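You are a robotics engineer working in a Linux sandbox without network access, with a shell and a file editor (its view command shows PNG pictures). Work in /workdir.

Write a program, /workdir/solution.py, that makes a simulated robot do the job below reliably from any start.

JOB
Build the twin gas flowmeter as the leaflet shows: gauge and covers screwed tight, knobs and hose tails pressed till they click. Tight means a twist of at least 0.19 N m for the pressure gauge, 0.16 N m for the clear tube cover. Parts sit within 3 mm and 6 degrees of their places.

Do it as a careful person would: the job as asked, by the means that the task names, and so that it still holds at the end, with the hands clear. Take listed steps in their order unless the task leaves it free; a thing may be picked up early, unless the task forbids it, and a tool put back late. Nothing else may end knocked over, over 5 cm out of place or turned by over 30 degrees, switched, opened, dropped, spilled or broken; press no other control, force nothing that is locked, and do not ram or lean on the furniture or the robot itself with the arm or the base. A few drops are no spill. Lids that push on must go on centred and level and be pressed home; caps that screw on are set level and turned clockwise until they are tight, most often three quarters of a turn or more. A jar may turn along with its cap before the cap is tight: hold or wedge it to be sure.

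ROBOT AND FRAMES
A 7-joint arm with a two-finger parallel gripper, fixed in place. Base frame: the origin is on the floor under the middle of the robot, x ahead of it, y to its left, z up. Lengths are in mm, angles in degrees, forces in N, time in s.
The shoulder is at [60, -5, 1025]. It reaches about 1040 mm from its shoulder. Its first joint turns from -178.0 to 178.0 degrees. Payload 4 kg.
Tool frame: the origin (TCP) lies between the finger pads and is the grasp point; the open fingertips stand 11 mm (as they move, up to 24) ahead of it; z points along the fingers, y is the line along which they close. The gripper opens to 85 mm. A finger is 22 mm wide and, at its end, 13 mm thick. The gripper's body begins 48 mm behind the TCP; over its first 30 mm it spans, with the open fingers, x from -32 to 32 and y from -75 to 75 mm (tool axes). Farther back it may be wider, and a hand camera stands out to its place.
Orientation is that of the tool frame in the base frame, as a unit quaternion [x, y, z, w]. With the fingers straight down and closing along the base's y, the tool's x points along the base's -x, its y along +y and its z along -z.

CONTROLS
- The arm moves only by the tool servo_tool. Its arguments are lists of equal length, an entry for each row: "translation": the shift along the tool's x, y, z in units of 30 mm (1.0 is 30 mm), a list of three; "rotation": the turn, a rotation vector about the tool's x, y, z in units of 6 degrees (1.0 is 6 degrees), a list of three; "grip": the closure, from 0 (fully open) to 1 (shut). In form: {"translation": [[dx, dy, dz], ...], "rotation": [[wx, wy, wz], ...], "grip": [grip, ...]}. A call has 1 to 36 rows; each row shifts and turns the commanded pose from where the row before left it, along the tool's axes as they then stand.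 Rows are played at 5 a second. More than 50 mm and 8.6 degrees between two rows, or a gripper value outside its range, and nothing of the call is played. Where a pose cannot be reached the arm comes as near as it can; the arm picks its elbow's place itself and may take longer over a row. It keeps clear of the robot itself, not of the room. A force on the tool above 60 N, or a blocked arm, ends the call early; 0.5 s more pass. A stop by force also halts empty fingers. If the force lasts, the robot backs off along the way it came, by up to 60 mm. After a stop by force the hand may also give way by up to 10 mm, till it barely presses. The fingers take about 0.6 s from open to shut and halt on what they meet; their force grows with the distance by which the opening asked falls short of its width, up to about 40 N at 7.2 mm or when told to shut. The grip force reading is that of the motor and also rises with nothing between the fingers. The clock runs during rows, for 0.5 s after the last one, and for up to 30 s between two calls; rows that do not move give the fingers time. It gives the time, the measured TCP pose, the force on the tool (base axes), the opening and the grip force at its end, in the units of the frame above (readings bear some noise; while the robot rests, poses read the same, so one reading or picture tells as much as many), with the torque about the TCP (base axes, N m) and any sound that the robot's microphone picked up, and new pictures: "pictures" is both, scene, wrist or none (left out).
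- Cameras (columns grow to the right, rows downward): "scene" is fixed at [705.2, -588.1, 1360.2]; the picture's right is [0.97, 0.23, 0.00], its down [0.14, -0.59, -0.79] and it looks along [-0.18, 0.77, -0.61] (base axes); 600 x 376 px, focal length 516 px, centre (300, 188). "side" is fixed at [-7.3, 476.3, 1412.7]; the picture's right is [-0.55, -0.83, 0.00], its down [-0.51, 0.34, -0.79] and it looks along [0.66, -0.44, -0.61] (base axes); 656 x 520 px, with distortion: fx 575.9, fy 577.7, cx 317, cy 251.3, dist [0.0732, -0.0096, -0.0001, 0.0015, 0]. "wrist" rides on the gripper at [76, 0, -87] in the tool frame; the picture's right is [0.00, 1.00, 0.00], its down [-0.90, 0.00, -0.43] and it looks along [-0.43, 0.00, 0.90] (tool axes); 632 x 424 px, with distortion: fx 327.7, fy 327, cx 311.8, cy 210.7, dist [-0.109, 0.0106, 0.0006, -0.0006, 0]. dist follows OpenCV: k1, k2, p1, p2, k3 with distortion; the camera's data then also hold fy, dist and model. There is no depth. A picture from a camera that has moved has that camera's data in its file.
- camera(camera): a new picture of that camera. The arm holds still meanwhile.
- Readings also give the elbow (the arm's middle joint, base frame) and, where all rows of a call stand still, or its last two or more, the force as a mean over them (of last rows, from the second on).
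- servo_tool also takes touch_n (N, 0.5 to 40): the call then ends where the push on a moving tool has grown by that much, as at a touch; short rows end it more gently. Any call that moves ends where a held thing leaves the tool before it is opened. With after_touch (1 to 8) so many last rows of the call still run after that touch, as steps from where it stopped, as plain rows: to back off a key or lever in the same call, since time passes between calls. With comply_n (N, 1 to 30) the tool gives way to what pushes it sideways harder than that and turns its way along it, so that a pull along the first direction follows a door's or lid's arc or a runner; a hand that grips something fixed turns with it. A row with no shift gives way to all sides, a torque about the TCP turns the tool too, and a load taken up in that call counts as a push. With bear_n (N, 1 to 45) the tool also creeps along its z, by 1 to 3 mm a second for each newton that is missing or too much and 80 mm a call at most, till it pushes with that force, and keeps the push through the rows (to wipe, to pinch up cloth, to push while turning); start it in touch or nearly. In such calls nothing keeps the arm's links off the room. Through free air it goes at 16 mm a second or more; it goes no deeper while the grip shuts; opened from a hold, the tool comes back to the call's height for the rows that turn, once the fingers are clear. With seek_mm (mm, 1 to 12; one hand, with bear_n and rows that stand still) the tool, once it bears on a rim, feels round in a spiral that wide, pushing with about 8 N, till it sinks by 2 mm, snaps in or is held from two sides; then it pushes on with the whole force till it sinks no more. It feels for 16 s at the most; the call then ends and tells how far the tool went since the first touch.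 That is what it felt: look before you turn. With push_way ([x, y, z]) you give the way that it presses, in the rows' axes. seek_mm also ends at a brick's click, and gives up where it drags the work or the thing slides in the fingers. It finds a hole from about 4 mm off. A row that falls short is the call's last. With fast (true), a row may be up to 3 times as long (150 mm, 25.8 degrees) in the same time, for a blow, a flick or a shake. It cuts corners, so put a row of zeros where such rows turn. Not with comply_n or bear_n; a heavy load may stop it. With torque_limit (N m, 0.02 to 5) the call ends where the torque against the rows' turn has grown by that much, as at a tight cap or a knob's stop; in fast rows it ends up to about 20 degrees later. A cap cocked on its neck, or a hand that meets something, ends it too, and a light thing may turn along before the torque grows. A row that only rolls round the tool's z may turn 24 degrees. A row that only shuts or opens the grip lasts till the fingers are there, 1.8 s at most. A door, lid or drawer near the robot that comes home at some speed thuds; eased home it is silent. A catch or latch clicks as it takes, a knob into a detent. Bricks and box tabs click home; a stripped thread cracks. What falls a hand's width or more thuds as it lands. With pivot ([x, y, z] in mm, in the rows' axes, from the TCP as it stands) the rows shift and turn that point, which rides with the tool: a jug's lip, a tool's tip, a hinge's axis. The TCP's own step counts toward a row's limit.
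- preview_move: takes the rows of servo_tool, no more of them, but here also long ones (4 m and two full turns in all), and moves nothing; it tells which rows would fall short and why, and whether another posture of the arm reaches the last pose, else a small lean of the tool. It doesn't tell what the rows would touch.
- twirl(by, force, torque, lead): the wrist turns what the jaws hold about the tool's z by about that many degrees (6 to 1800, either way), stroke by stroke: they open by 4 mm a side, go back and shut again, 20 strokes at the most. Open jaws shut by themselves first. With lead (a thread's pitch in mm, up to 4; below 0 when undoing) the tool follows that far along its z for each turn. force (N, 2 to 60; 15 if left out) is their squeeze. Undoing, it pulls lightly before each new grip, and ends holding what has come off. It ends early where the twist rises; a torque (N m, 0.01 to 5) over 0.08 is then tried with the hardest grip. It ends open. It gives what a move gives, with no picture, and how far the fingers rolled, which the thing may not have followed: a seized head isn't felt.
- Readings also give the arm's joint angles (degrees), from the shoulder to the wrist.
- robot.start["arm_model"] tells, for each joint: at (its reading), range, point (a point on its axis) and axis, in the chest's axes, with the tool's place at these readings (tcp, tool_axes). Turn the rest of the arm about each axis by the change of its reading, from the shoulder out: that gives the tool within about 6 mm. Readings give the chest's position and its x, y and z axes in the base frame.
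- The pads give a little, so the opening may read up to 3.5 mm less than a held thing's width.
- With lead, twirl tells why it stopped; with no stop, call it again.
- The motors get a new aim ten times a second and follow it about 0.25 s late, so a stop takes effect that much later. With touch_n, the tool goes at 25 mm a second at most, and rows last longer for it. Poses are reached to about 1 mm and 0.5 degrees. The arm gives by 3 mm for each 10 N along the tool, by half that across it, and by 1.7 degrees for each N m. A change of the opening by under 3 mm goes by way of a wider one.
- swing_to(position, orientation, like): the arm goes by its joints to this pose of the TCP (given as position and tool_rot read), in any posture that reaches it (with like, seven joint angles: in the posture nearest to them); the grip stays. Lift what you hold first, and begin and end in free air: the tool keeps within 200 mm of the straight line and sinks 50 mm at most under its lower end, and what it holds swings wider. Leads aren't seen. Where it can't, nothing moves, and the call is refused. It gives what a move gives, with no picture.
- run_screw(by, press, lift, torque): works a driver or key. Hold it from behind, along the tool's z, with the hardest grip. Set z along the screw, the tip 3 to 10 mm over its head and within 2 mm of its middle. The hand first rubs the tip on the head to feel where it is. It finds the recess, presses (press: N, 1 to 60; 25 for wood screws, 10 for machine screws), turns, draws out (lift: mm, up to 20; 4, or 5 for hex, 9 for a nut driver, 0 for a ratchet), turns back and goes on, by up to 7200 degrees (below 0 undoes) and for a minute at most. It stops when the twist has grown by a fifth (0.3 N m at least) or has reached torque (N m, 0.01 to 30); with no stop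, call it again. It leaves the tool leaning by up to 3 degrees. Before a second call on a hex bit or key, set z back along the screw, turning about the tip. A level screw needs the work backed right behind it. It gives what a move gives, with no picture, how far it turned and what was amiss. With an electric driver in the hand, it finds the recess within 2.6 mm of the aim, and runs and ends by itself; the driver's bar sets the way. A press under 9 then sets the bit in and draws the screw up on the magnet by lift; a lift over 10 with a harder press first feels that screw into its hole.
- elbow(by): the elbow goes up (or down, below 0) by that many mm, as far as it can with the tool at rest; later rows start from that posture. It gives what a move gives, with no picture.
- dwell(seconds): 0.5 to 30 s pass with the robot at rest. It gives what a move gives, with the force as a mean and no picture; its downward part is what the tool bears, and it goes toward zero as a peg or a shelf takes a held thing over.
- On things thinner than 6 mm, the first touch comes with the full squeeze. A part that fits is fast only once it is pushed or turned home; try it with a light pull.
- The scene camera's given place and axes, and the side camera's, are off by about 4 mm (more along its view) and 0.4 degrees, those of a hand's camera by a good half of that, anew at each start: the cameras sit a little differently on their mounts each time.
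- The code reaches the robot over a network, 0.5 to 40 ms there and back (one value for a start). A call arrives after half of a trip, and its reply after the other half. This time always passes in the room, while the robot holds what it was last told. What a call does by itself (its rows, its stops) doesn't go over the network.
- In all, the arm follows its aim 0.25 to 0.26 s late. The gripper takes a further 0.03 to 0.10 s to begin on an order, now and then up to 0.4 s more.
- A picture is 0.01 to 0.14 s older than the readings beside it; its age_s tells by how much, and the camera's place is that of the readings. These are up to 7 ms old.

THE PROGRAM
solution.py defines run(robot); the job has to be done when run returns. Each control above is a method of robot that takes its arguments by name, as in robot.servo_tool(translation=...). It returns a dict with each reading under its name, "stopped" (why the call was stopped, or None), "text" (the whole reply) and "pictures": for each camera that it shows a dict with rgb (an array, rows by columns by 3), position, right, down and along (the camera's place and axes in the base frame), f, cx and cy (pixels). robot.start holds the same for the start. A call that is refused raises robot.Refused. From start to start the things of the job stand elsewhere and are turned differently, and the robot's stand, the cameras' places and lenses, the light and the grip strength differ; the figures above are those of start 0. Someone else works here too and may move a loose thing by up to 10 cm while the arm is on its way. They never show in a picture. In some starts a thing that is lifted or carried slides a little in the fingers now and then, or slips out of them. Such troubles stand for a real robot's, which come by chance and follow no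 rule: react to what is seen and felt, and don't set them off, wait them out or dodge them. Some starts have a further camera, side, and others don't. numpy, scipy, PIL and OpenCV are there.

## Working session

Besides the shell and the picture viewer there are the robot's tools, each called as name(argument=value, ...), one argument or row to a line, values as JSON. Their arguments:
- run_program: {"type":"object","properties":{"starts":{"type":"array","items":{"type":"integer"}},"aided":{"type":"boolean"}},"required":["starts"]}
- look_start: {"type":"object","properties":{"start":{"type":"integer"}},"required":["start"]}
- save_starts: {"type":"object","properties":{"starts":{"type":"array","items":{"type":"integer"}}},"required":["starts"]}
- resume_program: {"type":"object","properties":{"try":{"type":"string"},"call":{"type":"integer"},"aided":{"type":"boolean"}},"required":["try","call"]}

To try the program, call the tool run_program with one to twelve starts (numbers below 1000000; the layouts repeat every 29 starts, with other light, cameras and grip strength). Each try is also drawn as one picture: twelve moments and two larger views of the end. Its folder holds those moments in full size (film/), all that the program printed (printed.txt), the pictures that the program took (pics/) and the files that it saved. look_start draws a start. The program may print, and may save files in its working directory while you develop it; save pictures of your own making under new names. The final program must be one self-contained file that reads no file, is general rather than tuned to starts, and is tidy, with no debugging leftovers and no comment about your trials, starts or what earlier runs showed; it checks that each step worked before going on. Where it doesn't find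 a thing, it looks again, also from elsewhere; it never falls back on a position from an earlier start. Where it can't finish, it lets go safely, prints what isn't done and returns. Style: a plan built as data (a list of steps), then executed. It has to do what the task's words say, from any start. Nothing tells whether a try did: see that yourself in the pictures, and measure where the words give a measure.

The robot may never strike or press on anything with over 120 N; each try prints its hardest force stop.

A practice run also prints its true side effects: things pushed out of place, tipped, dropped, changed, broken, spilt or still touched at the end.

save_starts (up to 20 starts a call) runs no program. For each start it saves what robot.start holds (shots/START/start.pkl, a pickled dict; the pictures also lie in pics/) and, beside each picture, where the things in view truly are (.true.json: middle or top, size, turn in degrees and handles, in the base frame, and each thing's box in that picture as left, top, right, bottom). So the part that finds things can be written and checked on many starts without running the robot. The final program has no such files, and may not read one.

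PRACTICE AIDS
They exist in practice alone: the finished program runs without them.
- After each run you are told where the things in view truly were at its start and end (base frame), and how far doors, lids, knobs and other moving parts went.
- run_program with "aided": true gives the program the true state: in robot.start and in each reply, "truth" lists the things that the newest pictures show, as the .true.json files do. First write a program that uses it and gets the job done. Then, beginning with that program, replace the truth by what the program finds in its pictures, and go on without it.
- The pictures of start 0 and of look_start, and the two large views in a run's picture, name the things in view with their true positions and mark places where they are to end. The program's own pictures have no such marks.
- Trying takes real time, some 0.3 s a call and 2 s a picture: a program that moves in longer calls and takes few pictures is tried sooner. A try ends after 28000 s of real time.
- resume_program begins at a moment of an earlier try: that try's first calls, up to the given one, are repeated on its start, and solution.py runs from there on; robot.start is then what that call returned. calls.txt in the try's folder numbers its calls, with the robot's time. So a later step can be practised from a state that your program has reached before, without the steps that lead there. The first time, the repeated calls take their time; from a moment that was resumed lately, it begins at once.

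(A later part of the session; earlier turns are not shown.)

```bash
cd /workdir/dev/src; cat g_arm.py h_eye.py
```

```text
# ---------------------------------------------------------------- moving the arm

class Arm:
    """Moves that are reckoned from the measured pose, the latest readings, and what the hand holds."""

    def __init__(self, robot):
        self.robot, self.optics = robot, Optics()
        self.opening, self.clicked = FULL_GAP, False
        self.held, self.width = None, 0.0       # the part in the hand, posed in the tool frame, and its width
        self.read(robot.start)

    def read(self, reply):
        self.pose = Pose(np.array(reply["position"], float), Rotation.from_quat(reply["tool_rot"]).as_matrix())
        self.gap, self.joints = reply["finger_gap"], np.array(reply["joint angles"])
        self.force = np.array(reply.get("mean force", reply["contact_force"]), float)
        self.torque, self.stopped = np.array(reply["ft_torque"], float), reply.get("stopped")
        self.clicked |= any(sound in str(reply.get("heard")) for sound in ("snap", "click"))
        if self.held and self.gap < 0.4 * self.width:
            name, self.held = self.held.kind.name, None
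            raise Setback(f"the {name} slipped out of the fingers")

    @property
    def foot(self):
        """Where the held part's foot is, unless it has slid."""
        return self.pose.to_world(self.held.pose.p)

    def follow(self, poses, **limits):
        """Goes through poses, a row to each; tells whether it got to the end."""
        path = [self.pose]
        for pose in poses:
            path += straight(path[-1], pose, 45)
        steps = list(zip(path, path[1:]))
        for first in range(0, len(steps), 36):
            rows = steps[first:first + 36]
            self.read(self.robot.servo_tool(
                translation=[(a.to_local(b.p) / 30).tolist() for a, b in rows],
                rotation=[(spin_of(a.R.T @ b.R) / 6).tolist() for a, b in rows],
                grip=[float(np.clip(1 - self.opening / FULL_GAP, 0, 1))] * len(rows), **limits))
            if self.stopped:
                return False
        return True

    def move(self, goal, step=20.0, rest=0, **limits):
        return self.follow(straight(self.pose, goal, step) + [goal] * rest, **limits)

    def lift(self, by, step, **limits):
        return self.move(self.pose.raised(by), step, **limits)

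    def set_fingers(self, opening):
        self.opening = min(opening, FULL_GAP)
        self.follow([self.pose] * 3)

    def glide(self, point, target, heights, touch):
        """Brings a point of the tool down on `target` by way of heights over it; False if it meets something."""
        return all(self.move(self.pose.shifted(target + height * UP - self.pose.to_world(point)), 2.5, touch_n=touch)
                   for height in heights)

    def rise(self):
        self.lift(20, 8)
        self.move(aloft(self.pose))

    def swing(self, goal):
        """Goes to a pose by way of free air, and gets the arm into its usual posture there."""
        self.rise()
        for drawn_in in (0, 40, 90):
            over = aloft(goal).shifted(-drawn_in * heading(bearing(wrist_of(goal))))
            try:
                self.read(self.robot.swing_to(position=over.p.tolist(), like=joints_for(over).tolist(),
                                              orientation=Rotation.from_matrix(over.R).as_quat().tolist()))
            except self.robot.Refused:
                self.follow(between(self.pose, aloft(pose_for(joints_for(self.pose) * [1, 1, 1, 1, 0.5, 1, 0.5]))))
                continue
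            self.follow(straight(self.pose, aloft(goal), 20) + straight(aloft(goal), goal, 20))
            return
        raise Setback("the arm finds no way")

    def in_posture(self):
        return abs(self.joints[2]) < 45 and self.joints[5] > 10 and abs(self.joints[6] - joints_for(self.pose)[6]) < 35

    def straighten(self):
        """Puts the elbow back on top."""
        if abs(self.joints[2]) > 25:
            self.read(self.robot.elbow(by=150))

    def travel(self, goal, obstacles, opening=None):
        """Takes the hand and its load to a free pose, and sets the fingers on the way."""
        hand = hand_points(round(self.gap), round(opening or self.gap))
        corners = route(self.pose, goal, obstacles, hand, self.held.surface() if self.held else np.zeros((0, 3)))
        if corners is None:
            raise Setback("there is no free way for the hand")
        first, last = corners
        arrived = norm(first.p - self.pose.p) < 1 or self.move(first)
        self.opening = opening or self.opening
        if not (arrived and self.follow(between(self.pose, last) + [last])):
            raise Setback(f"the move was cut short ({self.stopped})")
        self.straighten()
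        if norm(self.pose.p - last.p) > 10 or norm(spin_of(self.pose.R.T @ last.R)) > 4 or not self.in_posture():
            self.swing(last)
        if norm(self.pose.p - last.p) > 2.5 and norm(goal.p - last.p) > 1:
            self.move(last)
        if not self.move(goal, 15):
            raise Setback(f"the move was cut short ({self.stopped})")

    def look(self):
        picture = self.robot.camera(camera="wrist")["pictures"]["wrist"]
        return View(picture, self.pose.p, self.gap, self.optics)


# ---------------------------------------------------------------- looking round

SURVEY = [(560, azimuth, 90, 15) for azimuth in range(-6, 80, 14)] + [(700, azimuth, 0, 30) for azimuth in (48, 28, 8)]
WIDER_SURVEY = ([(760, azimuth, 0, 30) for azimuth in range(-20, 90, 18)]
                + [(480, azimuth, -90, 15) for azimuth in range(90, -30, -20)])


def survey_pose(radius, azimuth, side, tilt):
    R = attitude(azimuth + side, tilt)
    return Pose(lifted((SHOULDER + radius * heading(azimuth))[:2], TABLE + 430) - R @ CAMERA_AT, R)


class Lookout:
    """Keeps the bench up to date with the hand camera."""

    def __init__(self, arm, bench):
        self.arm, self.bench = arm, bench
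        self.first_views = []

    def sweep(self, stations):
        """Pictures from high above."""
        arm, views = self.arm, []
        for pose in (survey_pose(*station) for station in stations):
            if views:
                arm.follow(between(arm.pose, pose) + [pose])
                arm.straighten()
            else:
                arm.rise()
                arm.opening = FULL_GAP
                arm.swing(pose)
            views.append(arm.look())
        return views

    def look_at(self, target, wish, distance=165, subject=(), **wishes):
        obstacles = Obstacles(self.bench, also=subject, floor=self.bench.safe_level())
        pose = viewpoint(target, wish, distance, obstacles, Obstacles(self.bench, subject, target), **wishes)
        self.arm.travel(pose, obstacles, FULL_GAP)
        return self.arm.look()

    def two_looks(self, part, target, wish, distance, slant=0.0):
        first = self.look_at(target, wish, distance, [part], slant=slant)
        return [first, self.look_at(target, first.tool.R, distance, [part], slant=slant, unlike=first)]

    def survey(self):
        """Finds the block, the tray, the leaflet and the parts, and learns the camera's mount on the block."""
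        bench, views = self.bench, []
        bench.parts = []
        for stations in (SURVEY, WIDER_SURVEY):
            views += self.sweep(stations)
            self.arm.optics.white = white_of([view.rgb for view in views[:7]])
            bench.block, bench.leaflet = find_block(views), find_leaflet(views)
            if bench.block and bench.leaflet:
                break
        if not bench.block:
            raise Setback("the block is not in sight")
        self.first_views = views[:len(SURVEY)]
        self.calibrate(views)
        views += self.views_of_block()
        self.calibrate(views)
        bench.tray = find_tray(views)
        self.find_missing(views, trusting=True)
        bench.note_table()

    def views_of_block(self):
        middle = self.bench.block.to_world([0, 0, 40])
        radial = bearing(middle - SHOULDER)
        wishes = ((100, 10, 200), (50, 10, 240), (0, 0, 200), (0, 45, 210), (-50, 10, 240), (-100, 10, 200))
        return [self.look_at(middle, attitude(radial + side, tilt), distance) for side, tilt, distance in wishes]

    def calibrate(self, views):
        bench = self.bench
        bench.block = adjust(views, block_outline, bench.block, (5, 5, 0, 0, 0, 3, 2, 2, 2, 0.3, 0.3, 0.3),
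                             windows=(16, 8, 4, 3, 2, 1.5, 1.5))
        if agreement(views, block_outline, bench.block)[0] < 0.5:
            raise Setback("the block does not match its pictures")

    def take_stock(self):
        """Sees whether everything is still where it was, and forgets the parts that are not; gives its views."""
        bench, views = self.bench, self.sweep(SURVEY)
        for view, earlier in zip(views, self.first_views):
            view.compare(earlier)
        bench.tray = find_tray(views) or bench.tray
        bench.parts = [part for part in bench.parts if part.side or still_there(views, part)]
        block = find_block(views)
        if block and norm(block.to_world(np.eye(3) * 100) - bench.block.to_world(np.eye(3) * 100)).max() > 6:
            bench.move_block(block)
            bench.move_block(adjust(self.views_of_block(), block_outline, block, (5, 5, 0, 0, 0, 3),
                                    windows=(8, 4, 3, 2, 1.5, 1.5)))
        return views

    def check_column(self, side):
        """Sees whether the top part over a seal cup is still there, and forgets those that have come off."""
        bench = self.bench
        if bench.fitted(COVER, side) or any(bench.is_at_seat(part, side) for part in bench.loose()):
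            return
        for part in filter(None, (bench.fitted(kind, side) for kind in (STOPPER, FLOAT, TUBE))):
            if self.inspect(part.kind, side):
                return
            bench.parts.remove(part)

    def find_missing(self, views, trusting=False):
        """Accounts for every part, looking closer and from elsewhere as needed; the tall ones come first."""
        bench = self.bench
        for attempt in range(2):
            if attempt and bench.missing():
                views = self.sweep(WIDER_SURVEY)
            for fallen in (False, True):
                for kind in sorted(bench.missing(), key=lambda kind: -kind.height):
                    self.search(views, kind, fallen, trusting and not fallen and kind is not STOPPER)
        if bench.missing():
            raise Setback("not in sight: " + ", ".join(kind.name for kind in bench.missing()))

    def search(self, views, kind, fallen, trusting):
        """Goes through the likeliest places of a kind of part until all of that kind are found."""
        bench, studied = self.bench, []
        for guess, score in sorted(bench.candidates(views, kind, fallen), key=lambda fit: -fit[1]):
            if kind not in bench.missing() or len(studied) == 4 or score < (LIKELY if fallen else 2 * LIKELY):
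                break
            if bench.has_room_for(guess) and all(norm(guess.middle - place) > 8 for place in studied):
                studied.append(guess.middle)
                part = guess if trusting and score > SURE else self.study(guess)
                if part and bench.has_room_for(part):
                    bench.parts.append(part)

    def study(self, guess):
        """Tells from two sides how a part rests near a guessed place; None if it is not there."""
        kind, middle = guess.kind, guess.middle
        views = self.two_looks(guess, middle, attitude(bearing(middle - SHOULDER), 15), 160 + kind.height / 2)
        fits = self.bench.recognise(views, kind, middle[:2], kind.height / 2, 8 + kind.height / 10, True)
        leaning = [settle(views, part, loose=True) for part, _ in fits[:3] if part.level]
        part, score = max(fits + [(part, merit(views, part) - 0.06) for part in leaning], key=lambda fit: fit[1])
        return part if score > convincing(kind) else None

    def sight(self, part, wish):
        """Takes a close look at a loose part just before it is taken."""
        views = [self.look_at(part.at(part.kind.mark), wish, subject=[part])]
        found = settle(views, Part(part.kind, best_match(views, outline_of(part), [part.pose], 4)[0]))
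        if merit(views, found) < 0.8 * convincing(part.kind):
            self.bench.parts.remove(part)
            raise Setback(f"the {part.kind.name} is no longer where it was")
        part.pose = found.pose

    def inspect(self, kind, side):
        """Looks at a seat from two sides; gives the part that is on it, as it stands, or None."""
        home = Part(kind, Pose(self.bench.seat(kind, side), np.eye(3)))
        reach = 0 if kind is FLOAT else kind.travel
        views = self.two_looks(Part(kind, home.pose.raised(reach)), home.at(kind.mark), self.arm.pose.R, 165, 35)
        if kind is FLOAT:
            return home if holds_float(views, home.pose.p) else None
        outline, rises = part_outline(kind), np.arange(-2, reach + 2, 0.5)[:, None] * UP
        guess = home.pose.shifted(rises[agreement(views, outline, home.pose, rises).argmax()])
        part = Part(kind, adjust(views, outline, guess, (1, 1, 3, 1, 1, 0), home.middle))
        present = agreement(views, outline, part.pose)[0] > 0.28 and colour_of(views, part) > 0.04
        return part if present else None
```

```bash
cd /workdir/dev/src; cat e_bench.py
```

```text
# ---------------------------------------------------------------- finding things

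SURE, LIKELY = 0.42, 0.12       # merits from afar: a part is there, or the place is worth a closer look
GRID = np.stack(np.meshgrid(np.arange(100.0, 1100, 3), np.arange(-300.0, 760, 3), indexing="ij"), -1)


def lifted(xy, z):
    return np.concatenate([xy, np.broadcast_to(z, xy.shape[:-1])[..., None]], -1)


def peaks_of(values, least, most):
    """Grid places of the highest separate peaks."""
    values = ndimage.gaussian_filter(values, 1.0)
    top = (values == ndimage.maximum_filter(values, 5)) & (values > least)
    return GRID[top][np.argsort(-values[top])[:most]]


def find_block(views):
    """The block's pose from its outline and its two blue ports, or the hose tails in them; else None."""
    x, y, _, z, _ = BLOCK_RINGS[2]
    ports = np.vstack([peaks_of(blur(colour_at(views, colour, lifted(GRID, TABLE + height)), 2), 0.05, 12)
                       for colour, height in (("blue", z), (TAIL.colour, TAIL.seat[2] + TAIL.mark))])
    guesses = [Pose(lifted((a + b) / 2, TABLE) - y * heading(bearing(a - b) + 90 + off), turn("z", bearing(a - b) + off))
               for a, b in combinations(ports, 2) if abs(norm(a - b) - 2 * x) < 10
               for off in (-2, 0, 2, 178, 180, 182)]
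    if not guesses:
        return None
    pose, score = best_match(views, block_outline, guesses, 6)
    return pose if score > 0.3 else None


def find_tray(views):
    """The tray's pose from its wood and its rim, or None."""
    wood = colour_at(views, "wood", lifted(GRID, TABLE + TRAY_HEIGHT)) > 0.6
    labels, count = ndimage.label(ndimage.binary_opening(wood, iterations=3))
    if not count:
        return None
    cells = GRID[labels == np.bincount(labels[labels > 0]).argmax()]
    centre, _, angle = cv2.minAreaRect(cells.astype(np.float32))
    guesses = [Pose(lifted(np.array(centre), TABLE), turn("z", angle + side + off))
               for side in (0, 90) for off in range(-3, 4)]
    pose, score = best_match(views, tray_outline, guesses, 14)
    return adjust(views, tray_outline, pose, (5, 5, 0, 0, 0, 3)) if score > 0.3 else None


def triangulate(views):
    """Points in space from features that two views share."""
    sift, matcher = cv2.SIFT_create(1500), cv2.BFMatcher()
    features = []
    for view in views:
        spots, codes = sift.detectAndCompute(cv2.cvtColor(view.rgb, cv2.COLOR_RGB2GRAY), view.open_sight)
        if len(spots) > 10:
            features.append((view.camera().p, view.rays(np.array([spot.pt for spot in spots])), codes))
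    cloud = [np.zeros((0, 3))]
    for (eye_a, rays_a, codes_a), (eye_b, rays_b, codes_b) in combinations(features, 2):
        pairs = [(m.queryIdx, m.trainIdx) for m, n in matcher.knnMatch(codes_a, codes_b, 2)
                 if m.distance < 0.8 * n.distance]
        if pairs:
            a, b = rays_a[[i for i, _ in pairs]], rays_b[[j for _, j in pairs]]
            across = np.cross(a, b)
            size = np.maximum((across ** 2).sum(1), 1e-6)
            depth = (np.cross(eye_b - eye_a, b) * across).sum(1) / size
            sound = (abs(unit(across) @ (eye_b - eye_a)) < 4) & (size > 0.03) & (depth > 100)
            cloud.append((eye_a + depth[:, None] * a)[sound])
    return np.vstack(cloud)


def find_leaflet(views):
    """The leaning card as a pose (x along its foot, z out of its face) and its half width, or None."""
    cloud = triangulate(views)
    cloud = cloud[(cloud[:, 2] > TABLE + 5) & (cloud[:, 2] < TABLE + 400)]
    high = cloud[cloud[:, 2] > TABLE + 60]
    if len(high) < 15:
        return None
    trios = high[np.random.default_rng(0).integers(len(high), size=(500, 3))]
    normals = unit(np.cross(trios[:, 1] - trios[:, 0], trios[:, 2] - trios[:, 0]))
    near = (abs(((cloud[:, None] - trios[:, 0]) * normals).sum(2)) < 4) & (abs(abs(normals[:, 2]) - 0.5) < 0.35)
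    face = cloud[near[:, near.sum(0).argmax()]]
    if len(face) < 15:
        return None
    normal = np.linalg.svd(face - face.mean(0), full_matrices=False)[2][2]
    normal = normal * np.sign(normal[2])
    along = unit(np.cross(UP, normal))
    left, right = np.percentile((face - face.mean(0)) @ along, (1.5, 98.5))
    return (Pose(face.mean(0) + along * (left + right) / 2, np.array([along, np.cross(normal, along), normal]).T),
            (right - left) / 2 + 50)


def outline_of(part):
    """A part's outline without what is sunk in the tray."""
    sunk = part.upright and abs(part.bottom + part.kind.sunk - TABLE - TRAY_HEIGHT) < 1
    return part_outline(part.kind, part.kind.sunk + 1 if sunk and part.kind.sunk else -1)


def settle(views, part, loose=False):
    """Refines a part's pose: as it rests on the level, or `loose` to lean on something."""
    lie = (6, 0, 10) if loose else (0.3, 0, 1.5)
    freedom = (5, 5, *lie, 10) if part.level else (5, 5, 0, 0, 0, 0)
    return Part(part.kind, adjust(views, outline_of(part), part.pose, freedom, part.middle,
                                  turn("z", bearing(part.axis)), (4, 2.5, 1.5, 1.5)[not loose:]))


def colour_of(views, part):
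    """How much a part shows its own colour where it is thought to be."""
    kind = part.kind
    if kind is GAUGE and not part.upright:
        return 0.22
    heights = (kind.mark,) if kind.height > 30 else (3, kind.mark)
    return max(colour_at(views, kind.colour, part.pose.to_world(circle(kind.width * share, z * UP)[0])).mean()
               for z in heights for share in (0.15, 0.35))


def sense_of(views, part):
    """Evidence, from -1 to 1, that a part with like ends is the way round that it is thought to be."""
    kind, votes = part.kind, 0.0
    if kind is TUBE and part.level:
        foot, top = (colour_at(views, kind.colour, part.pose.to_world(circle(4, z * UP)[0])).mean() for z in (9, 70))
        votes = 2 * (top - foot)
    for view, (way, z) in product(views if kind.hollow else (), ((-1, 0), (1, kind.height))):
        facing = way * unit(view.camera().p - part.at(z)) @ part.axis
        inside, outside = (view.pick(view.tones[..., 0], view.project(part.pose.to_world(circle(r, z * UP)[0])))
                           for r in (0.6 * kind.hollow[0], (kind.hollow[0] + kind.radius) / 2))
        darker = ramp(np.median(outside) - np.median(inside), 0.02, 0.16)
        votes += ramp(facing, 0.2, 0.5) * (2 * darker - 1) * (1 if z == kind.hollow[1] else -1)
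    return np.clip(votes, -1, 1)


def merit(views, part):
    """How well the pictures bear out a part's outline and colour, up to about 1."""
    fit = agreement(views, outline_of(part), part.pose)[0] * ramp(colour_of(views, part), 0.0, 0.25)
    return fit * (1 + 0.2 * sense_of(views, part)) - 0.04 * (not part.upright)


def convincing(kind):
    """The merit that a close look must give; clear parts show fainter edges."""
    return 0.22 if kind.clear else 0.32


def still_there(views, part):
    near = [view for view in views if view.shows(part.middle)]
    return bool(near) and merit(near, settle(near, part)) > 1.5 * LIKELY


def holds_float(views, seat):
    """Whether a tube is redder at the float's place than higher up."""
    low, high = (np.mean([view.pick(view.tones[..., 1], view.project(circle(2, seat + z * UP)[0])) for view in views])
                 for z in (FLOAT.height - 3, FLOAT.height + 12))
    return low - high > 0.17


@dataclass
class Bench:
    """What is known of the things on the table."""
    block: Pose = None
    tray: Pose = None
    leaflet: tuple = None
    parts: list = field(default_factory=list)
    firm: list = field(default_factory=list)        # points known to lie over the table top

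    def loose(self, kind=None):
        return [part for part in self.parts if not part.side and kind in (None, part.kind)]

    def missing(self):
        return [kind for kind in KINDS if sum(part.kind is kind for part in self.parts) < kind.count]

    def fitted(self, kind, side):
        return next((part for part in self.parts if part.kind is kind and part.side == side), None)

    def seat(self, kind, side):
        return self.block.to_world(np.array(kind.seat) * [side, 1, 1])

    def mouth(self, kind, side):
        """Where a part's foot first meets its seat."""
        return self.seat(kind, side) + kind.travel * UP

    def is_at_seat(self, part, side):
        return part.upright and norm((part.pose.p - self.seat(part.kind, side))[:2]) < 4

    def safe_level(self):
        """The height above which the hand cannot meet a part whose place is not known."""
        return TABLE + max([TRAY_HEIGHT + kind.height for kind in self.missing()], default=0)

    def move_block(self, block):
        self.block = block
        for part in self.parts:
            if part.side:
                part.pose = Pose(self.seat(part.kind, part.side), np.eye(3))

    def note_table(self):
        """Notes where things stand; there is table top between those places, and a strip of it beside the tray."""
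        self.firm = [part.pose.p for part in self.parts] + [
            pose.to_world([x * a, y * b, 0]) for pose, x, y, _ in self.slabs() for a, b in product((1, -1), (1, -1))]
        if self.tray:
            away = max(np.r_[self.tray.R.T[:2], -self.tray.R.T[:2]], key=lambda way: way @ (self.tray.p - self.block.p))
            self.firm += [self.tray.p + 290 * away + side * 110 * np.cross(UP, away) for side in (1, -1)]
        if self.leaflet:
            face, half = self.leaflet
            foot = face.p - face.R[:, 1] * (face.p[2] - TABLE) / face.R[2, 1]
            self.firm += [foot + side * half * face.R[:, 0] for side in (1, -1)]

    def slabs(self):
        slabs = [(self.block, x, y, TABLE + top) for x, y, top in BLOCK_SLABS]
        return slabs + ([(self.tray, *TRAY_HALVES, TABLE + TRAY_HEIGHT)] if self.tray else [])

    def ground(self, xy):
        height = np.full(xy.shape[:-1], TABLE)
        for pose, half_x, half_y, top in self.slabs():
            local = abs(pose.to_local(lifted(xy, TABLE)))
            height = np.where((local[..., 0] < half_x) & (local[..., 1] < half_y), np.maximum(height, top), height)
        return height

    def has_room_for(self, part):
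        """Whether a part could be there without being inside something else."""
        core = np.array([part.at(part.kind.height * share) for share in (0.3, 0.5, 0.8)])
        return Obstacles(self).clearance(core) > min(0.6 * part.kind.radius, 4)

    def stances(self, kind, xy, height, fallen):
        """The ways in which a part may rest with its axis at `height` over `xy`, each as a list of poses."""
        reach = kind.height / 2 + 5 if fallen else 3
        grounds = np.unique(self.ground(xy + square_of(reach, reach / 2)[:, :2]))
        step = 15 if kind.height < 60 else 6
        for ground in grounds:
            for sunk in {0, kind.sunk * (ground == TABLE + TRAY_HEIGHT)}:
                yield [resting(kind, UP, xy, ground - sunk, height)]
            for slant in kind.slants if fallen else ():
                azimuths = [0] if slant == 180 else np.arange(0, 180 if slant == 90 and kind is FLOAT else 360, step)
                yield [resting(kind, heading(azimuth + bearing(xy - SHOULDER[:2]) + 90, 90 - slant), xy, ground, height)
                       for azimuth in azimuths]

    def recognise(self, views, kind, xy, height, reach, fallen):
        """Fits of a part that has its axis at `height` over about `xy`, with their merits, best first."""
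        rough = [view.halved() if view.scale_at(lifted(xy, TABLE)) < kind.height / 50 else view for view in views]
        fits = []
        for poses in self.stances(kind, xy, height, fallen):
            outline = outline_of(Part(kind, poses[0]))
            part = Part(kind, best_match(rough, outline, poses, reach)[0])
            ways = (part, part.flipped()) if part.level and (kind.hollow or kind is TUBE) else (part,)
            fits += [settle(views, settle(rough, way, kind.height > 60)) for way in ways]
        return sorted(((part, merit(views, part)) for part in fits), key=lambda fit: -fit[1])

    def spots(self, views, colour, heights, size, most):
        """Places clear of the known things at which a colour stands out at `heights` over the ground."""
        tint = colour_at(views, colour, lifted(GRID, self.ground(GRID) + heights))
        tint, obstacles = blur(tint, size / 18) - blur(tint, size / 3), Obstacles(self)
        spots = (lifted(xy, self.ground(xy)) for xy in peaks_of(tint * self.nearness, 0.08, 150))
        return [spot for spot in spots if obstacles.clearance(spot[None] + 5 * UP) > 0][:most]

    @property
    def nearness(self):
        """For the grid: 1 round the block and the tray, less far from them."""
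        return 1 - 0.6 * ramp(3 * ndimage.distance_transform_edt(self.ground(GRID) == TABLE), 150, 300)

    def candidates(self, views, kind, fallen):
        """Fits of a kind of part wherever its colour, or something new, stands out; with their merits."""
        standing = kind.mark - kind.sunk * (self.ground(GRID) == TABLE + TRAY_HEIGHT)
        clues = [(spot, kind.mark, 8) for spot in self.spots(views, kind.colour, standing, kind.width, 8)]
        if fallen:
            size = max(kind.height, kind.width)
            clues = clues[:6] if size < 30 else []
            for colour in sorted({kind.colour, "new"} - {"white", "dark"}):
                clues += [(spot, kind.height / 2, 6 + size / 5)
                          for spot in self.spots(views, colour, kind.radius, 1.3 * size, 3)]
            if kind is COVER:
                clues += [(spot, kind.mark, 12) for spot in self.spots(views, kind.colour, kind.radius, kind.width, 6)]
        for spot, height, reach in clues:
            near = [view for view in views if view.shows(spot + kind.radius * UP)]
            if near:
                yield self.recognise(near, kind, spot[:2], height, reach, fallen)[0]

    def is_over_table(self, point, margin):
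        hull = cv2.convexHull(np.float32([known[:2] for known in self.firm]))
        return cv2.pointPolygonTest(hull, (float(point[0]), float(point[1])), True) > margin

    def free_spots(self, part, obstacles):
        """Places on the table with room round them, handiest first."""
        spots = [lifted(xy, TABLE) for xy in GRID[::8, ::8].reshape(-1, 2) if self.is_over_table(xy, 10)]
        room = [min(obstacles.clearance(spot[None] + 10 * UP, table=False), 70) for spot in spots]
        cost = [norm(spot - part.pose.p) / 10 + abs(norm((spot - SHOULDER)[:2]) - 600) / 10 - space
                for spot, space in zip(spots, room)]
        return [spots[i] for i in np.argsort(cost) if room[i] > part.kind.radius + 15]


class Obstacles:
    """The things on the table as rounded boxes that reach down to it.

    Since nothing overhangs, the way straight up from a free pose is free as well.
    """

    def __init__(self, bench, without=(), open_at=None, also=(), floor=TABLE):
        rows = [(*pose.p[:2], bearing(pose.R[:, 0]), x, y, 0, top) for pose, x, y, top in bench.slabs()]
        posts = [(*bench.block.to_world([x, y, 0])[:2], 0, 0, 0, r, TABLE + top) for x, y, r, top in BLOCK_POSTS]
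        for part in [part for part in bench.parts if part not in without] + list(also):
            kind = part.kind
            if part.level:
                half = kind.height / 2 * norm(part.axis[:2]) + kind.radius * abs(part.axis[2])
                rows.append((*part.middle[:2], bearing(part.axis), half, kind.radius, 0,
                             part.pose.p[2] + lift_of(kind, -part.axis)))
            else:
                posts += [(*part.middle[:2], 0, 0, 0, r, max(part.at(a)[2], part.at(b)[2])) for r, a, b in kind.body]
        rows += [post for post in posts if open_at is None or norm(np.array(post[:2]) - open_at[:2]) > 6]
        self.boxes, self.leaflet, self.floor = np.array(rows, float), bench.leaflet, floor

    def squared_to(self, point):
        """The azimuths along and across the walls near a point."""
        walls = self.boxes[(self.boxes[:, 3] > 0) & (self.distances(lifted(point[None, :2], TABLE))[0] < 25), 2]
        return np.add.outer(np.unique(walls), np.arange(0, 360, 90)).ravel()

    def distances(self, points):
        x, y, azimuth, half_x, half_y, radius, top = self.boxes.T
        dx, dy = points[:, :1] - x, points[:, 1:2] - y
        along = abs(dx * cos(azimuth) + dy * sin(azimuth)) - half_x
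        across = abs(dy * cos(azimuth) - dx * sin(azimuth)) - half_y
        return corner_distance(corner_distance(along, across) - radius, 3 * (points[:, 2:] - top))

    def clearance(self, points, table=True):
        """Least distance from the points to anything; height counts threefold, being known better."""
        least = 3 * (points[:, 2].min() - self.floor) if table else 200.0
        if self.leaflet:
            local = self.leaflet[0].to_local(points)
            beside, above = abs(local[:, 0]) - self.leaflet[1], points[:, 2] - TABLE - 300
            least = min(least, np.max([local[:, 2] - 4, beside, above], 0).min())
        points = points[points[:, 2] < self.boxes[:, 6].max() + 30]
        return min(least, self.distances(points).min(initial=90.0))


def corner_distance(a, b):
    return np.hypot(np.maximum(a, 0), np.maximum(b, 0)) + np.minimum(np.maximum(a, b), 0)
```

```bash
cd /workdir/dev/src; cat f_plan.py; cat ../hook.py ../ed.py ../lg
```

```text
# ---------------------------------------------------------------- choosing grips, viewpoints and paths

LOOK_MARGIN, TRAVEL_MARGIN, FINGER_MARGIN, SNUG_MARGIN = 12.0, 15.0, 2.5, 0.8
WIDE_PLAY, RELEASE_PLAY, SNUG_PLAY = 13.0, 7.0, 4.0
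HANDY_REACH = 790.0
SLIDE = 8.0             # how far a part may have slid down in the fingers unnoticed


@dataclass
class Transfer:
    """How a part is taken and where it is put."""
    pick: Pose
    place: Pose
    opening: float
    width: float
    sweep: tuple = (0, 0)   # how far the hand may turn from `place` about the part, either way


def foot_in_hand(kind, axis, stretch, width, floors, asides=range(-14, 15), overhang=0.0):
    """Where a part's foot should be in the tool frame for the longest hold, and that hold's length.

    `axis` is the part's in the tool frame. The middle of the `stretch` that may be held comes to one of `asides`
    from the pads' middle. `floors` pairs each tilt that the tool will have with the height that the pads must
    then keep over the part's lowest point. A hold may lie past the pads' ends by `overhang`.
    """
    (low, high), tip = stretch, fingertip(width)
    middles = np.array([(x, 0, tip - depth) for x in asides for depth in np.arange(-6, 24, 0.5)])
    feet = middles - (low + high) / 2 * axis
    spine = feet[:, None] + np.linspace(0, kind.height, 12)[:, None] * axis
    allowed = ((abs(spine[..., 0]) > 22) | (spine[..., 2] > tip - PAD_LENGTH - 8)).all(1)       # clear of the links
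    for tilt, floor in floors:
        up = tool_up(tilt)
        lowest = min(np.array([side * PAD_HALF_WIDTH, 0, tip]) @ up for side in (1, -1))
        allowed &= lowest - feet @ up + lift_of(kind, np.array([norm(np.cross(axis, up)), 0, axis @ up])) >= floor
    half, along = (high - low) / 2, axis
    if abs(axis[1]) > 0.7:
        half, along = min(kind.body[0][0], kind.body[-1][0]), tool_up(floors[0][0])
    line = middles[:, None] + np.arange(0.25 - half, half, 0.5)[:, None] * along
    inside = (ramp(PAD_HALF_WIDTH - abs(line[..., 0]), 0, 4) * ramp(tip + overhang - line[..., 2], 0, 1)
              * ramp(line[..., 2] - tip + PAD_LENGTH - 8, 0, 1))
    hold = inside.sum(1) / 2 * allowed
    centring = abs((line[..., 0] * inside).sum(1) / (inside.sum(1) + 1e-9)) + abs(tip - 11 - middles[:, 2]) / 4
    best = (np.minimum(hold, 24) - 0.05 * centring).argmax()
    return feet[best], hold[best]


def strain(pose, points, obstacles, headroom, margin=FINGER_MARGIN):
    """How awkward a pose of the hand is; infinite where it is not to be had."""
    free = min(ease(pose), ease(pose.raised(headroom)))
    room = obstacles.clearance(pose.to_world(points)) if free > 0 else -1
    if room < margin:
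        return np.inf
    return max(0, 8 - room) ** 2 / 5 + max(0, 20 - free) / 10


def round_about(point, step):
    return bearing(point - SHOULDER) + np.arange(-180, 181, step)


def holding(foot, azimuth, tilt, foot_in_tool):
    R = attitude(azimuth, tilt)
    return Pose(foot - R @ foot_in_tool, R)


def easiest(poses, *conditions):
    costs = [strain(pose, *conditions) for pose in poses]
    costs = [cost + abs(joints_for(pose)[6]) / 300 if cost < np.inf else cost for cost, pose in zip(costs, poses)]
    return min(costs), poses[int(np.argmin(costs))]


def cheapest(options):
    return min(options, key=lambda option: option[0])


def best_pick(part, azimuths, tilt, foot, width, obstacles, snug=False):
    """The cost, the pose and the opening of the easiest way to get the fingers round a part."""
    poses, options = [holding(part.pose.p, azimuth, tilt, foot) for azimuth in azimuths], []
    for play in (WIDE_PLAY, RELEASE_PLAY, SNUG_PLAY)[:2 + snug]:
        opening = min(width + play, FULL_GAP)
        cost, pose = easiest(poses, hand_points(width, opening), obstacles, 30, SNUG_MARGIN if snug else FINGER_MARGIN)
        options.append((cost + 25 / play - 25 / WIDE_PLAY, pose, opening))
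    return cheapest(options)


def best_sweep(poses, points, obstacles, headroom, travel):
    """Of poses round a screwed part, the widest free run and the pose in it at which to set the part on."""
    labels, count = ndimage.label([strain(pose, points, obstacles, travel) < 5 for pose in poses])
    if not count:
        return np.inf, None, None
    run = np.flatnonzero(labels == np.bincount(labels[labels > 0]).argmax())
    cost, place = easiest([poses[i] for i in run], points, obstacles, headroom)
    at, span = poses.index(place), 10 * (len(run) - 1)
    return cost + 400 / min(span + 1, 200), place, (10 * (run[0] - at), 10 * (run[-1] - at))


def approach_height(kind):
    """How far above its seat a part's foot is clear of everything that is fitted before it."""
    return (STOPPER.seat[2] + STOPPER.height - kind.seat[2] if kind is COVER else kind.travel) + 14


def plan_fitting(bench, part, side):
    """The best way to take an upright part to its seat, or None."""
    kind, seat = part.kind, bench.seat(part.kind, side)
    at_pick, at_seat = Obstacles(bench, [part], part.pose.p), Obstacles(bench, [part], seat)
    headroom, points = approach_height(kind), hand_points(kind.width + RELEASE_PLAY)
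    if kind is FLOAT:
        seat, headroom = bench.mouth(kind, side) - kind.pad_floor * UP, 20
    best, least, steepest = None, np.inf, 60
    for tilt, spare in product(range(0, 61, 5), (0, 3, 6)):
        foot, hold = foot_in_hand(kind, tool_up(tilt), kind.band, kind.width, [(tilt, kind.pad_floor + spare)])
        cost = tilt / 15 + 25 / max(hold, 0.1)
        if hold < 4 or cost >= least or tilt > steepest:
            continue
        poses = [holding(seat, azimuth, tilt, foot) for azimuth in round_about(seat, 10)]
        at_place, place, sweep = (best_sweep(poses, points, at_seat, headroom, kind.travel) if kind.twist
                                  else (*easiest(poses, points, at_seat, headroom), (0, 0)))
        if cost + at_place < least:
            steepest = min(steepest, max(tilt + 15, 45))
            at_start, pick, opening = best_pick(part, round_about(part.pose.p, 15), tilt, foot, kind.width, at_pick)
            if cost + at_place + at_start < least:
                best, least = Transfer(pick, place, opening, kind.width, sweep), cost + at_place + at_start
    return best


def can_be_stood_up(part, obstacles):
    """Whether there is room to take a lying part with the hand tilted far enough to set it upright."""
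    poses = [Pose(lifted(part.middle[:2], TABLE + 29), attitude(bearing(part.axis) + back, tilt))
             for back, tilt in ((180, 55), (0, -35))]
    return (obstacles.clearance(part.surface(), table=False) > 15
            and easiest(poses, hand_points(part.kind.width + WIDE_PLAY), obstacles, 30)[0] < 2)


def plan_set_down(held, width, tilt, spots, obstacles):
    """The cost and the pose of the best way to put a held part on one of the spots, with the tool at `tilt`."""
    kind, points, best = held.kind, hand_points(min(width + WIDE_PLAY, FULL_GAP)), (np.inf, None)
    for count, spot in enumerate(spots[:150:3]):
        poses = []
        for azimuth in round_about(spot, 15):
            rest = Part(kind, resting(kind, attitude(azimuth, tilt) @ held.axis, spot[:2], TABLE, kind.height / 2))
            if not rest.level or can_be_stood_up(rest, obstacles):
                pose = holding(rest.pose.p, azimuth, tilt, held.pose.p)
                poses.append(pose.raised(max(0, TABLE + 2.5 - pose.to_world(points)[:, 2].min())))
        if poses:
            best = cheapest([best, easiest(poses, points, obstacles, 40)])
        if best[0] < 1.5 + count / 4:
            break
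    return best


def ways_to_take(part, obstacles, endwise):
    """Sets of azimuths from which the hand can close on a part, with the stretch that it holds and the width."""
    radius, *stretch = part.kind.bulk
    if part.upright and part.kind.clear:
        stretch = part.kind.band
    if not part.level:
        return [(np.r_[round_about(part.pose.p, 20), obstacles.squared_to(part.middle)], stretch, 2 * radius)]
    ways = [([bearing(part.axis) + side], stretch, 2 * radius) for side in (0, 180)]
    if endwise and abs(part.axis[2]) < 0.3 and part.kind.height + SNUG_PLAY <= FULL_GAP:
        ways += [([bearing(part.axis) + side], (0, part.kind.height), part.kind.height) for side in (90, -90)]
    return ways


def picks_for_turning(part, slants, obstacles, snug):
    """Ways to take a part so that it can be put down at one of `slants` from upright, with their costs."""
    kind = part.kind
    floors = (1.2, 3, 7, BLOCK_SLABS[0][2] + 1, TRAY_HEIGHT + 1) if snug else (1.5, 3, 6, 9)
    asides = ([0], [-4], [4], [-7], [7], [-9], [9], [-14], [14]) if snug else (range(-14, 15),)
    for (azimuths, stretch, width), tilt in product(ways_to_take(part, obstacles, snug), range(-40, 61, 5)):
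        axis = attitude(azimuths[0], tilt).T @ part.axis
        endwise = abs(axis[1]) > 0.7
        afters = [max(tilt, 0)] if endwise else [wrapped(lean_of(axis) - slant) for slant in slants]
        afters = [after for after in afters if -42 < after < 62 and not (snug and abs(after - tilt) > 55)]
        handy = [azimuth for azimuth in azimuths if ease(Pose(part.middle + 15 * UP, attitude(azimuth, tilt))) > -8]
        for after, floor, aside in product(afters if handy else (), floors, asides):
            limits = [(tilt, floor), (after, -1.5 if kind is FLOAT else min(floor, 2.5))]
            foot, hold = foot_in_hand(kind, axis, stretch, width, limits, aside, snug * kind.radius / 7)
            if hold > 3:
                cost, pick, opening = best_pick(part, handy, tilt, foot, width, obstacles, snug)
                cost += 25 / hold + (abs(tilt) + abs(after)) / 30 + snug * abs(aside[0]) / 5
                if cost < np.inf:
                    yield cost, pick, opening, width, after


def plan_turning(bench, part, slants, snug, without=()):
    """The best way to take a part and put it down in the open at one of `slants` from upright, or None."""
    obstacles = Obstacles(bench, [part, *without])
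    picks = sorted(picks_for_turning(part, slants, obstacles, snug), key=lambda option: option[0])
    spots = bench.free_spots(part, obstacles) if picks else []
    best, least = None, np.inf
    for cost, pick, opening, width, after in picks[:8]:
        if cost < least - 1:
            at_place, place = plan_set_down(part.gripped(pick), width, after, spots, obstacles)
            if cost + at_place < least:
                best, least = Transfer(pick, place, opening, width), cost + at_place
    return best


def ways_out(bench, part):
    """Level shifts by which a part can slide out into the open."""
    obstacles, surface = Obstacles(bench, [part]), part.surface() + UP
    least = min(obstacles.clearance(surface, table=False), 0) - 1
    for azimuth in np.r_[obstacles.squared_to(part.middle), np.arange(0, 360, 30)]:
        for shift in np.arange(10, 300, 10)[:, None] * heading(azimuth):
            room = obstacles.clearance(surface + shift, table=False)
            if room < least or not bench.is_over_table(part.middle + shift, -25):
                break
            if room > 20 and norm(shift) > 25 and norm((part.middle + shift - SHOULDER)[:2]) < HANDY_REACH:
                yield shift
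                break


def plan_nudge(bench, part):
    """Where the shut fingers begin and end a push that slides a part into the open, and its shift; or None."""
    points, obstacles, on_the_way = hand_points(0), Obstacles(bench), Obstacles(bench, [part])
    azimuths, options = np.r_[round_about(part.middle, 20), on_the_way.squared_to(part.middle)], []
    for shift, azimuth, tilt in product(ways_out(bench, part), azimuths, range(0, 46, 15)):
        way, R = unit(shift), attitude(azimuth, tilt)
        rear = part.middle + way * ((part.surface() - part.middle) @ way).min()
        for behind, aside in product((19, 35), (0, 6, -6, 11, -11)):
            tip = rear - behind * way + aside * np.cross(UP, way)
            start = Pose(lifted(tip[:2], part.bottom + 2 + PAD_HALF_WIDTH * sin(tilt)) - fingertip(0) * R[:, 2], R)
            cost = norm(shift) / 40 + abs(aside) / 4 + tilt / 20 + strain(start, points, obstacles, 30, SNUG_MARGIN)
            if cost < np.inf:
                options.append((cost, start, start.shifted(shift + (behind - 12) * way), shift))
    for _, start, end, shift in sorted(options, key=lambda option: option[0]):
        if all(strain(pose, points, on_the_way, 30, SNUG_MARGIN) < np.inf for pose in straight(start, end, 12)):
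            return start, end, shift
    return None


def viewpoint(target, wish, distance, obstacles, screens, unlike=None, slant=0.0):
    """A free pose, turned as nearly like `wish` as may be, from which the camera has `target` in plain sight.

    If it can be, the line of sight is at least `slant` from the vertical and well away from that of the view `unlike`.
    """
    options = []
    for R in [wish] + [attitude(azimuth, tilt) for azimuth in round_about(target, 20) for tilt in range(-30, 61, 10)]:
        sight = R @ CAMERA_AXES @ unit(np.array([0, -0.1, 1]))
        apart = np.degrees(np.arccos(min(sight @ unit(target - unlike.camera().p), 1))) if unlike else 90
        hidden = screens.clearance(target - np.arange(15, 160, 5)[:, None] * sight) < 8
        cost = norm(spin_of(wish.T @ R)) + 12 * (max(0, slant - slant_of(-sight)) + max(0, 35 - apart)) + 400 * hidden
        options += [(cost + further, Pose(target - (distance + further) * sight - R @ CAMERA_AT, R))
                    for further in (0, 20, 45, 80, 130)]
    for _, pose in sorted(options, key=lambda option: option[0]):
        if (ease(pose) > 3 and joints_for(pose)[5] > 28
                and obstacles.clearance(pose.to_world(hand_points(FULL_GAP))) > LOOK_MARGIN):
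            return pose
    raise Setback("there is no place to look from")


def straight(start, goal, step):
    """Poses along the straight way, close enough together for one row each."""
    about = spin_of(start.R.T @ goal.R)
    count = 1 + int(max(norm(goal.p - start.p) / step, norm(about) / 8))
    return [Pose(start.p + (goal.p - start.p) * i / count, start.R @ spin(about * i / count))
            for i in range(1, count + 1)]


def between(start, goal):
    """Poses along the joints' straight way, close enough together for one row each."""
    a, b = joints_for(start), joints_for(goal)
    count = 1 + int(max(norm(goal.p - start.p) / 25, abs(a - b).max() / 6, norm(spin_of(start.R.T @ goal.R)) / 6))
    return [pose_for(a + (b - a) * i / count) for i in range(1, count + 1)]


def route(start, goal, obstacles, hand, load):
    """The lowest free way up, across and down for the points of the hand and its load: its two corners, or None."""
    def room(pose):
        return obstacles.clearance(np.vstack([pose.to_world(hand), pose.to_world(load) - SLIDE * UP]))

    def climbs(low, high):
        least = min(room(low) - 0.5, 5)
        return all(room(within_reach(low.raised(rise))) > least for rise in np.arange(10, high.p[2] - low.p[2], 10))

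    for level in np.arange(min(start.p[2], goal.p[2]), TABLE + 440, 12):
        first, last = (within_reach(pose.raised(max(0, level - pose.p[2]))) for pose in (start, goal))
        if (all(room(pose) > TRAVEL_MARGIN for pose in [first, last] + between(first, last))
                and climbs(start, first) and climbs(goal, last)):
            return first, last
    return None


# ---- dev hook
import pickle as _pk, time as _tm, traceback as _tb
np.set_printoptions(suppress=True,linewidth=220,precision=2)
_LOG=[]; _S=dict(truth=[],tag='',depth=0,f=open('log.txt','w'),t=0,n=0)
_NAMES={'rubber seal cup':CUP,'scale tube':TUBE,'red float':FLOAT,'white tube stopper':STOPPER,'pressure gauge':GAUGE,'clear tube cover':COVER,'green valve knob':KNOB,'brass hose tail':TAIL}
def _say(*a): print('%6.0f #%d'%(_S['t'],_S['n']),' '*_S['depth'],*a,file=_S['f'],flush=True)
def _ser(p): return (p.kind.name,p.pose.p,p.pose.R,p.side)
def _true(kind,mid):
    C=[t for t in _S['truth'] if _NAMES.get(t['name']) is kind]
    if not C: return ''
    t=min(C,key=lambda t:norm(mid-t['centre'])); return 'err%s t%s'%((mid-t['centre']).round(1),t['tilt'])
def _fmt(x):
    if isinstance(x,Part): return '<%s %s s%.0f %s>'%(x.kind.name.split()[-1],x.middle.round(),slant_of(x.axis),_true(x.kind,x.middle))
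    if isinstance(x,Kind): return x.name.split()[-1]
    if isinstance(x,Pose): return 'P%s az%.0f t%.0f'%(x.p.round(),azimuth_of(x.R),lean_of(x.R[2]))
    if isinstance(x,Transfer): return 'T(%s > %s w%.0f+%.0f %s)'%(_fmt(x.pick),_fmt(x.place),x.width,x.opening-x.width,np.array(x.sweep) if any(x.sweep) else '')
    if isinstance(x,(tuple,list)): return '.' if x and isinstance(x[0],(View,Step,tuple)) else '['+' '.join(_fmt(y) for y in x[:6])+']'
    if isinstance(x,(np.ndarray,float)): return str(np.round(x,2)) if np.size(x)<8 else '..'
    if isinstance(x,(int,str,bool,np.bool_)) or x is None: return str(x)
    return '.'
def _wrap(owner,name,after=None):
    f=owner[name] if isinstance(owner,dict) else getattr(owner,name)
    def g(*a,**k):
        old=_S['tag']; _S['tag']=old+'/'+name; _S['depth']+=1; t=_tm.process_time()
        if name in('study','sight'): _S['m']=[]
        try:
            r=f(*a,**k); _say(name,' '.join(s for s in map(_fmt,a) if s!='.'),'=>',_fmt(r),after(*a) if after else '','(%.0fs)'%(_tm.process_time()-t)); return r
        except Setback as e:
            if not hasattr(e,'told'): e.told=1; _say(_S['tag'],'SETBACK',e)
            raise
        finally: _S['tag']=old; _S['depth']-=1
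    if isinstance(owner,dict): owner[name]=g
    else: setattr(owner,name,g)
    return g
_merit=merit
def merit(v,p): m=_merit(v,p); _S.setdefault('m',[]).append(m); return m
class _Spy:
    def __init__(s,r): s.r=r; s.start=r.start; s.Refused=r.Refused
    def __getattr__(s,n):
        def f(**k):
            j=_S['job']; a=j.arm
            try: o=getattr(s.r,n)(**k)
            except s.Refused as e: _say('  . REFUSED',n,str(e)[:90]); raise
            _S['n']+=1; _S['t']=o.get('t',_S['t'])
            if n=='camera':
                T=o.get('truth') or []; _S['truth']=T['things'] if isinstance(T,dict) else T
                d=dict(o['pictures']['wrist']); d.update(p=a.pose.p,R=a.pose.R,gap=a.gap,truth=_S['truth'],name=_S['tag'],mount=a.optics.mount.copy(),n=_S['n'],
                    held=a.held and _ser(a.held),parts=[_ser(p) for p in j.bench.parts],block=j.bench.block and (j.bench.block.p,j.bench.block.R)); _LOG.append(d)
            elif n!='servo_tool' or o['stopped'] or o.get('heard') or any(w in _S['tag'] for w in('enter','tighten','put_down','nudge')) or _S['tag'].endswith(('screw_on','stroke','take')):
                P=Pose(np.array(o['position']),Rotation.from_quat(o['tool_rot']).as_matrix())
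                _say('  .',n[:5],'foot' if a.held else 'tcp',(P.to_world(a.held.pose.p) if a.held else P.p).round(1),'az%.0f'%azimuth_of(P.R),'F',o['contact_force'],'Tz',o['ft_torque'][2],o['ft_torque'][:2] if o['stopped'] else '','gap',o['finger_gap'],'q',np.array(o['joint angles'])[[2,4,5,6]].astype(int),o.get('heard') or '',(o['stopped'] or '')[:70])
            return o
        return f
_init=Job.__init__
def _i(s,r): _S['job']=s; _init(s,r)
Job.__init__=_i
def _cal(j,*a):
    T=[t for d in _LOG for t in d['truth'] if t['name']=='gas block']; b=j.bench.block
    return 'mount %s'%j.arm.optics.mount+(' err %s'%(b.p+4.5*b.R[:,1]-T[0]['centre'])[:2] if T else '')
_mm=lambda *a:'m%.2f'%max(_S['m'])
_after=dict(calibrate=_cal,take_stock=lambda j,*a:'missing %s'%[k.name for k in j.bench.missing()],enter=lambda j,m,*a:'foot-mouth %s'%(j.arm.foot-m),study=_mm,sight=_mm)
_new={}
for _c in (Job,Lookout):
  for _n in [n for n,f in vars(_c).items() if callable(f) and n[0]!='_' and n not in('presenting','look_at','two_looks','has_done','press','lower','let_go','sweep')]: _f=getattr(_c,_n); _new[_f]=_wrap(_c,_n,_after.get(_n))
for _n in ('plan_turning',): _wrap(globals(),_n)
PLAN=[Step(s.words,_new[s.action],s.kind,s.side) for s in PLAN]
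_run=run
def run(robot):
    try: _run(_Spy(robot))
    except Exception: print(_tb.format_exc()[-900:]); _say(_tb.format_exc())
    finally: _pk.dump(_LOG,open('log.pkl','wb'))
_sv=PLAN[0].action
def _sv2(j,*a):
    try: _sv(j,*a)
    finally:
        b=j.bench; t=lambda P:P and (P.p,P.R)
        _pk.dump(dict(block=t(b.block),tray=t(b.tray),leaflet=b.leaflet and (t(b.leaflet[0]),b.leaflet[1]),parts=[_ser(p) for p in b.parts],firm=b.firm),open('bench.pkl','wb'))
PLAN[0]=Step(PLAN[0].words,_sv2)
import glob
def path(k): return glob.glob(f'/workdir/dev/src/{k}_*.py')[0]
def sub(k,a,b):
    p=path(k); s=open(p).read(); assert s.count(a)==1,(p,a,s.count(a)); open(p,'w').write(s.replace(a,b))
def cut(k,a,b,new=''):
    """replace from the start of a up to the start of b"""
    p=path(k); s=open(p).read(); assert s.count(a)==1,(p,a,s.count(a)); i=s.index(a); j=s.index(b,i+1) if b else len(s); old=s[i:j]; open(p,'w').write(s[:i]+new+s[j:]); return old
#!/bin/bash
# lg RUN [grep pattern]
sed 's/stopped in row/STOP/; s/: the force.*//; s/: the torque.*/ TQ/; s/  */ /g; s/\. servo //; s/\[ /[/g; s/ \]/]/g; s/ => None//; s/ (0s)//; s/\[\. \. \. \. \. \.\]//; s/ax\[-\?0\. -\?0\. 1\.\] //g' /workdir/runs/$1/log.txt | grep -E "${2:-.}" | cut -c1-${3:-170}
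```

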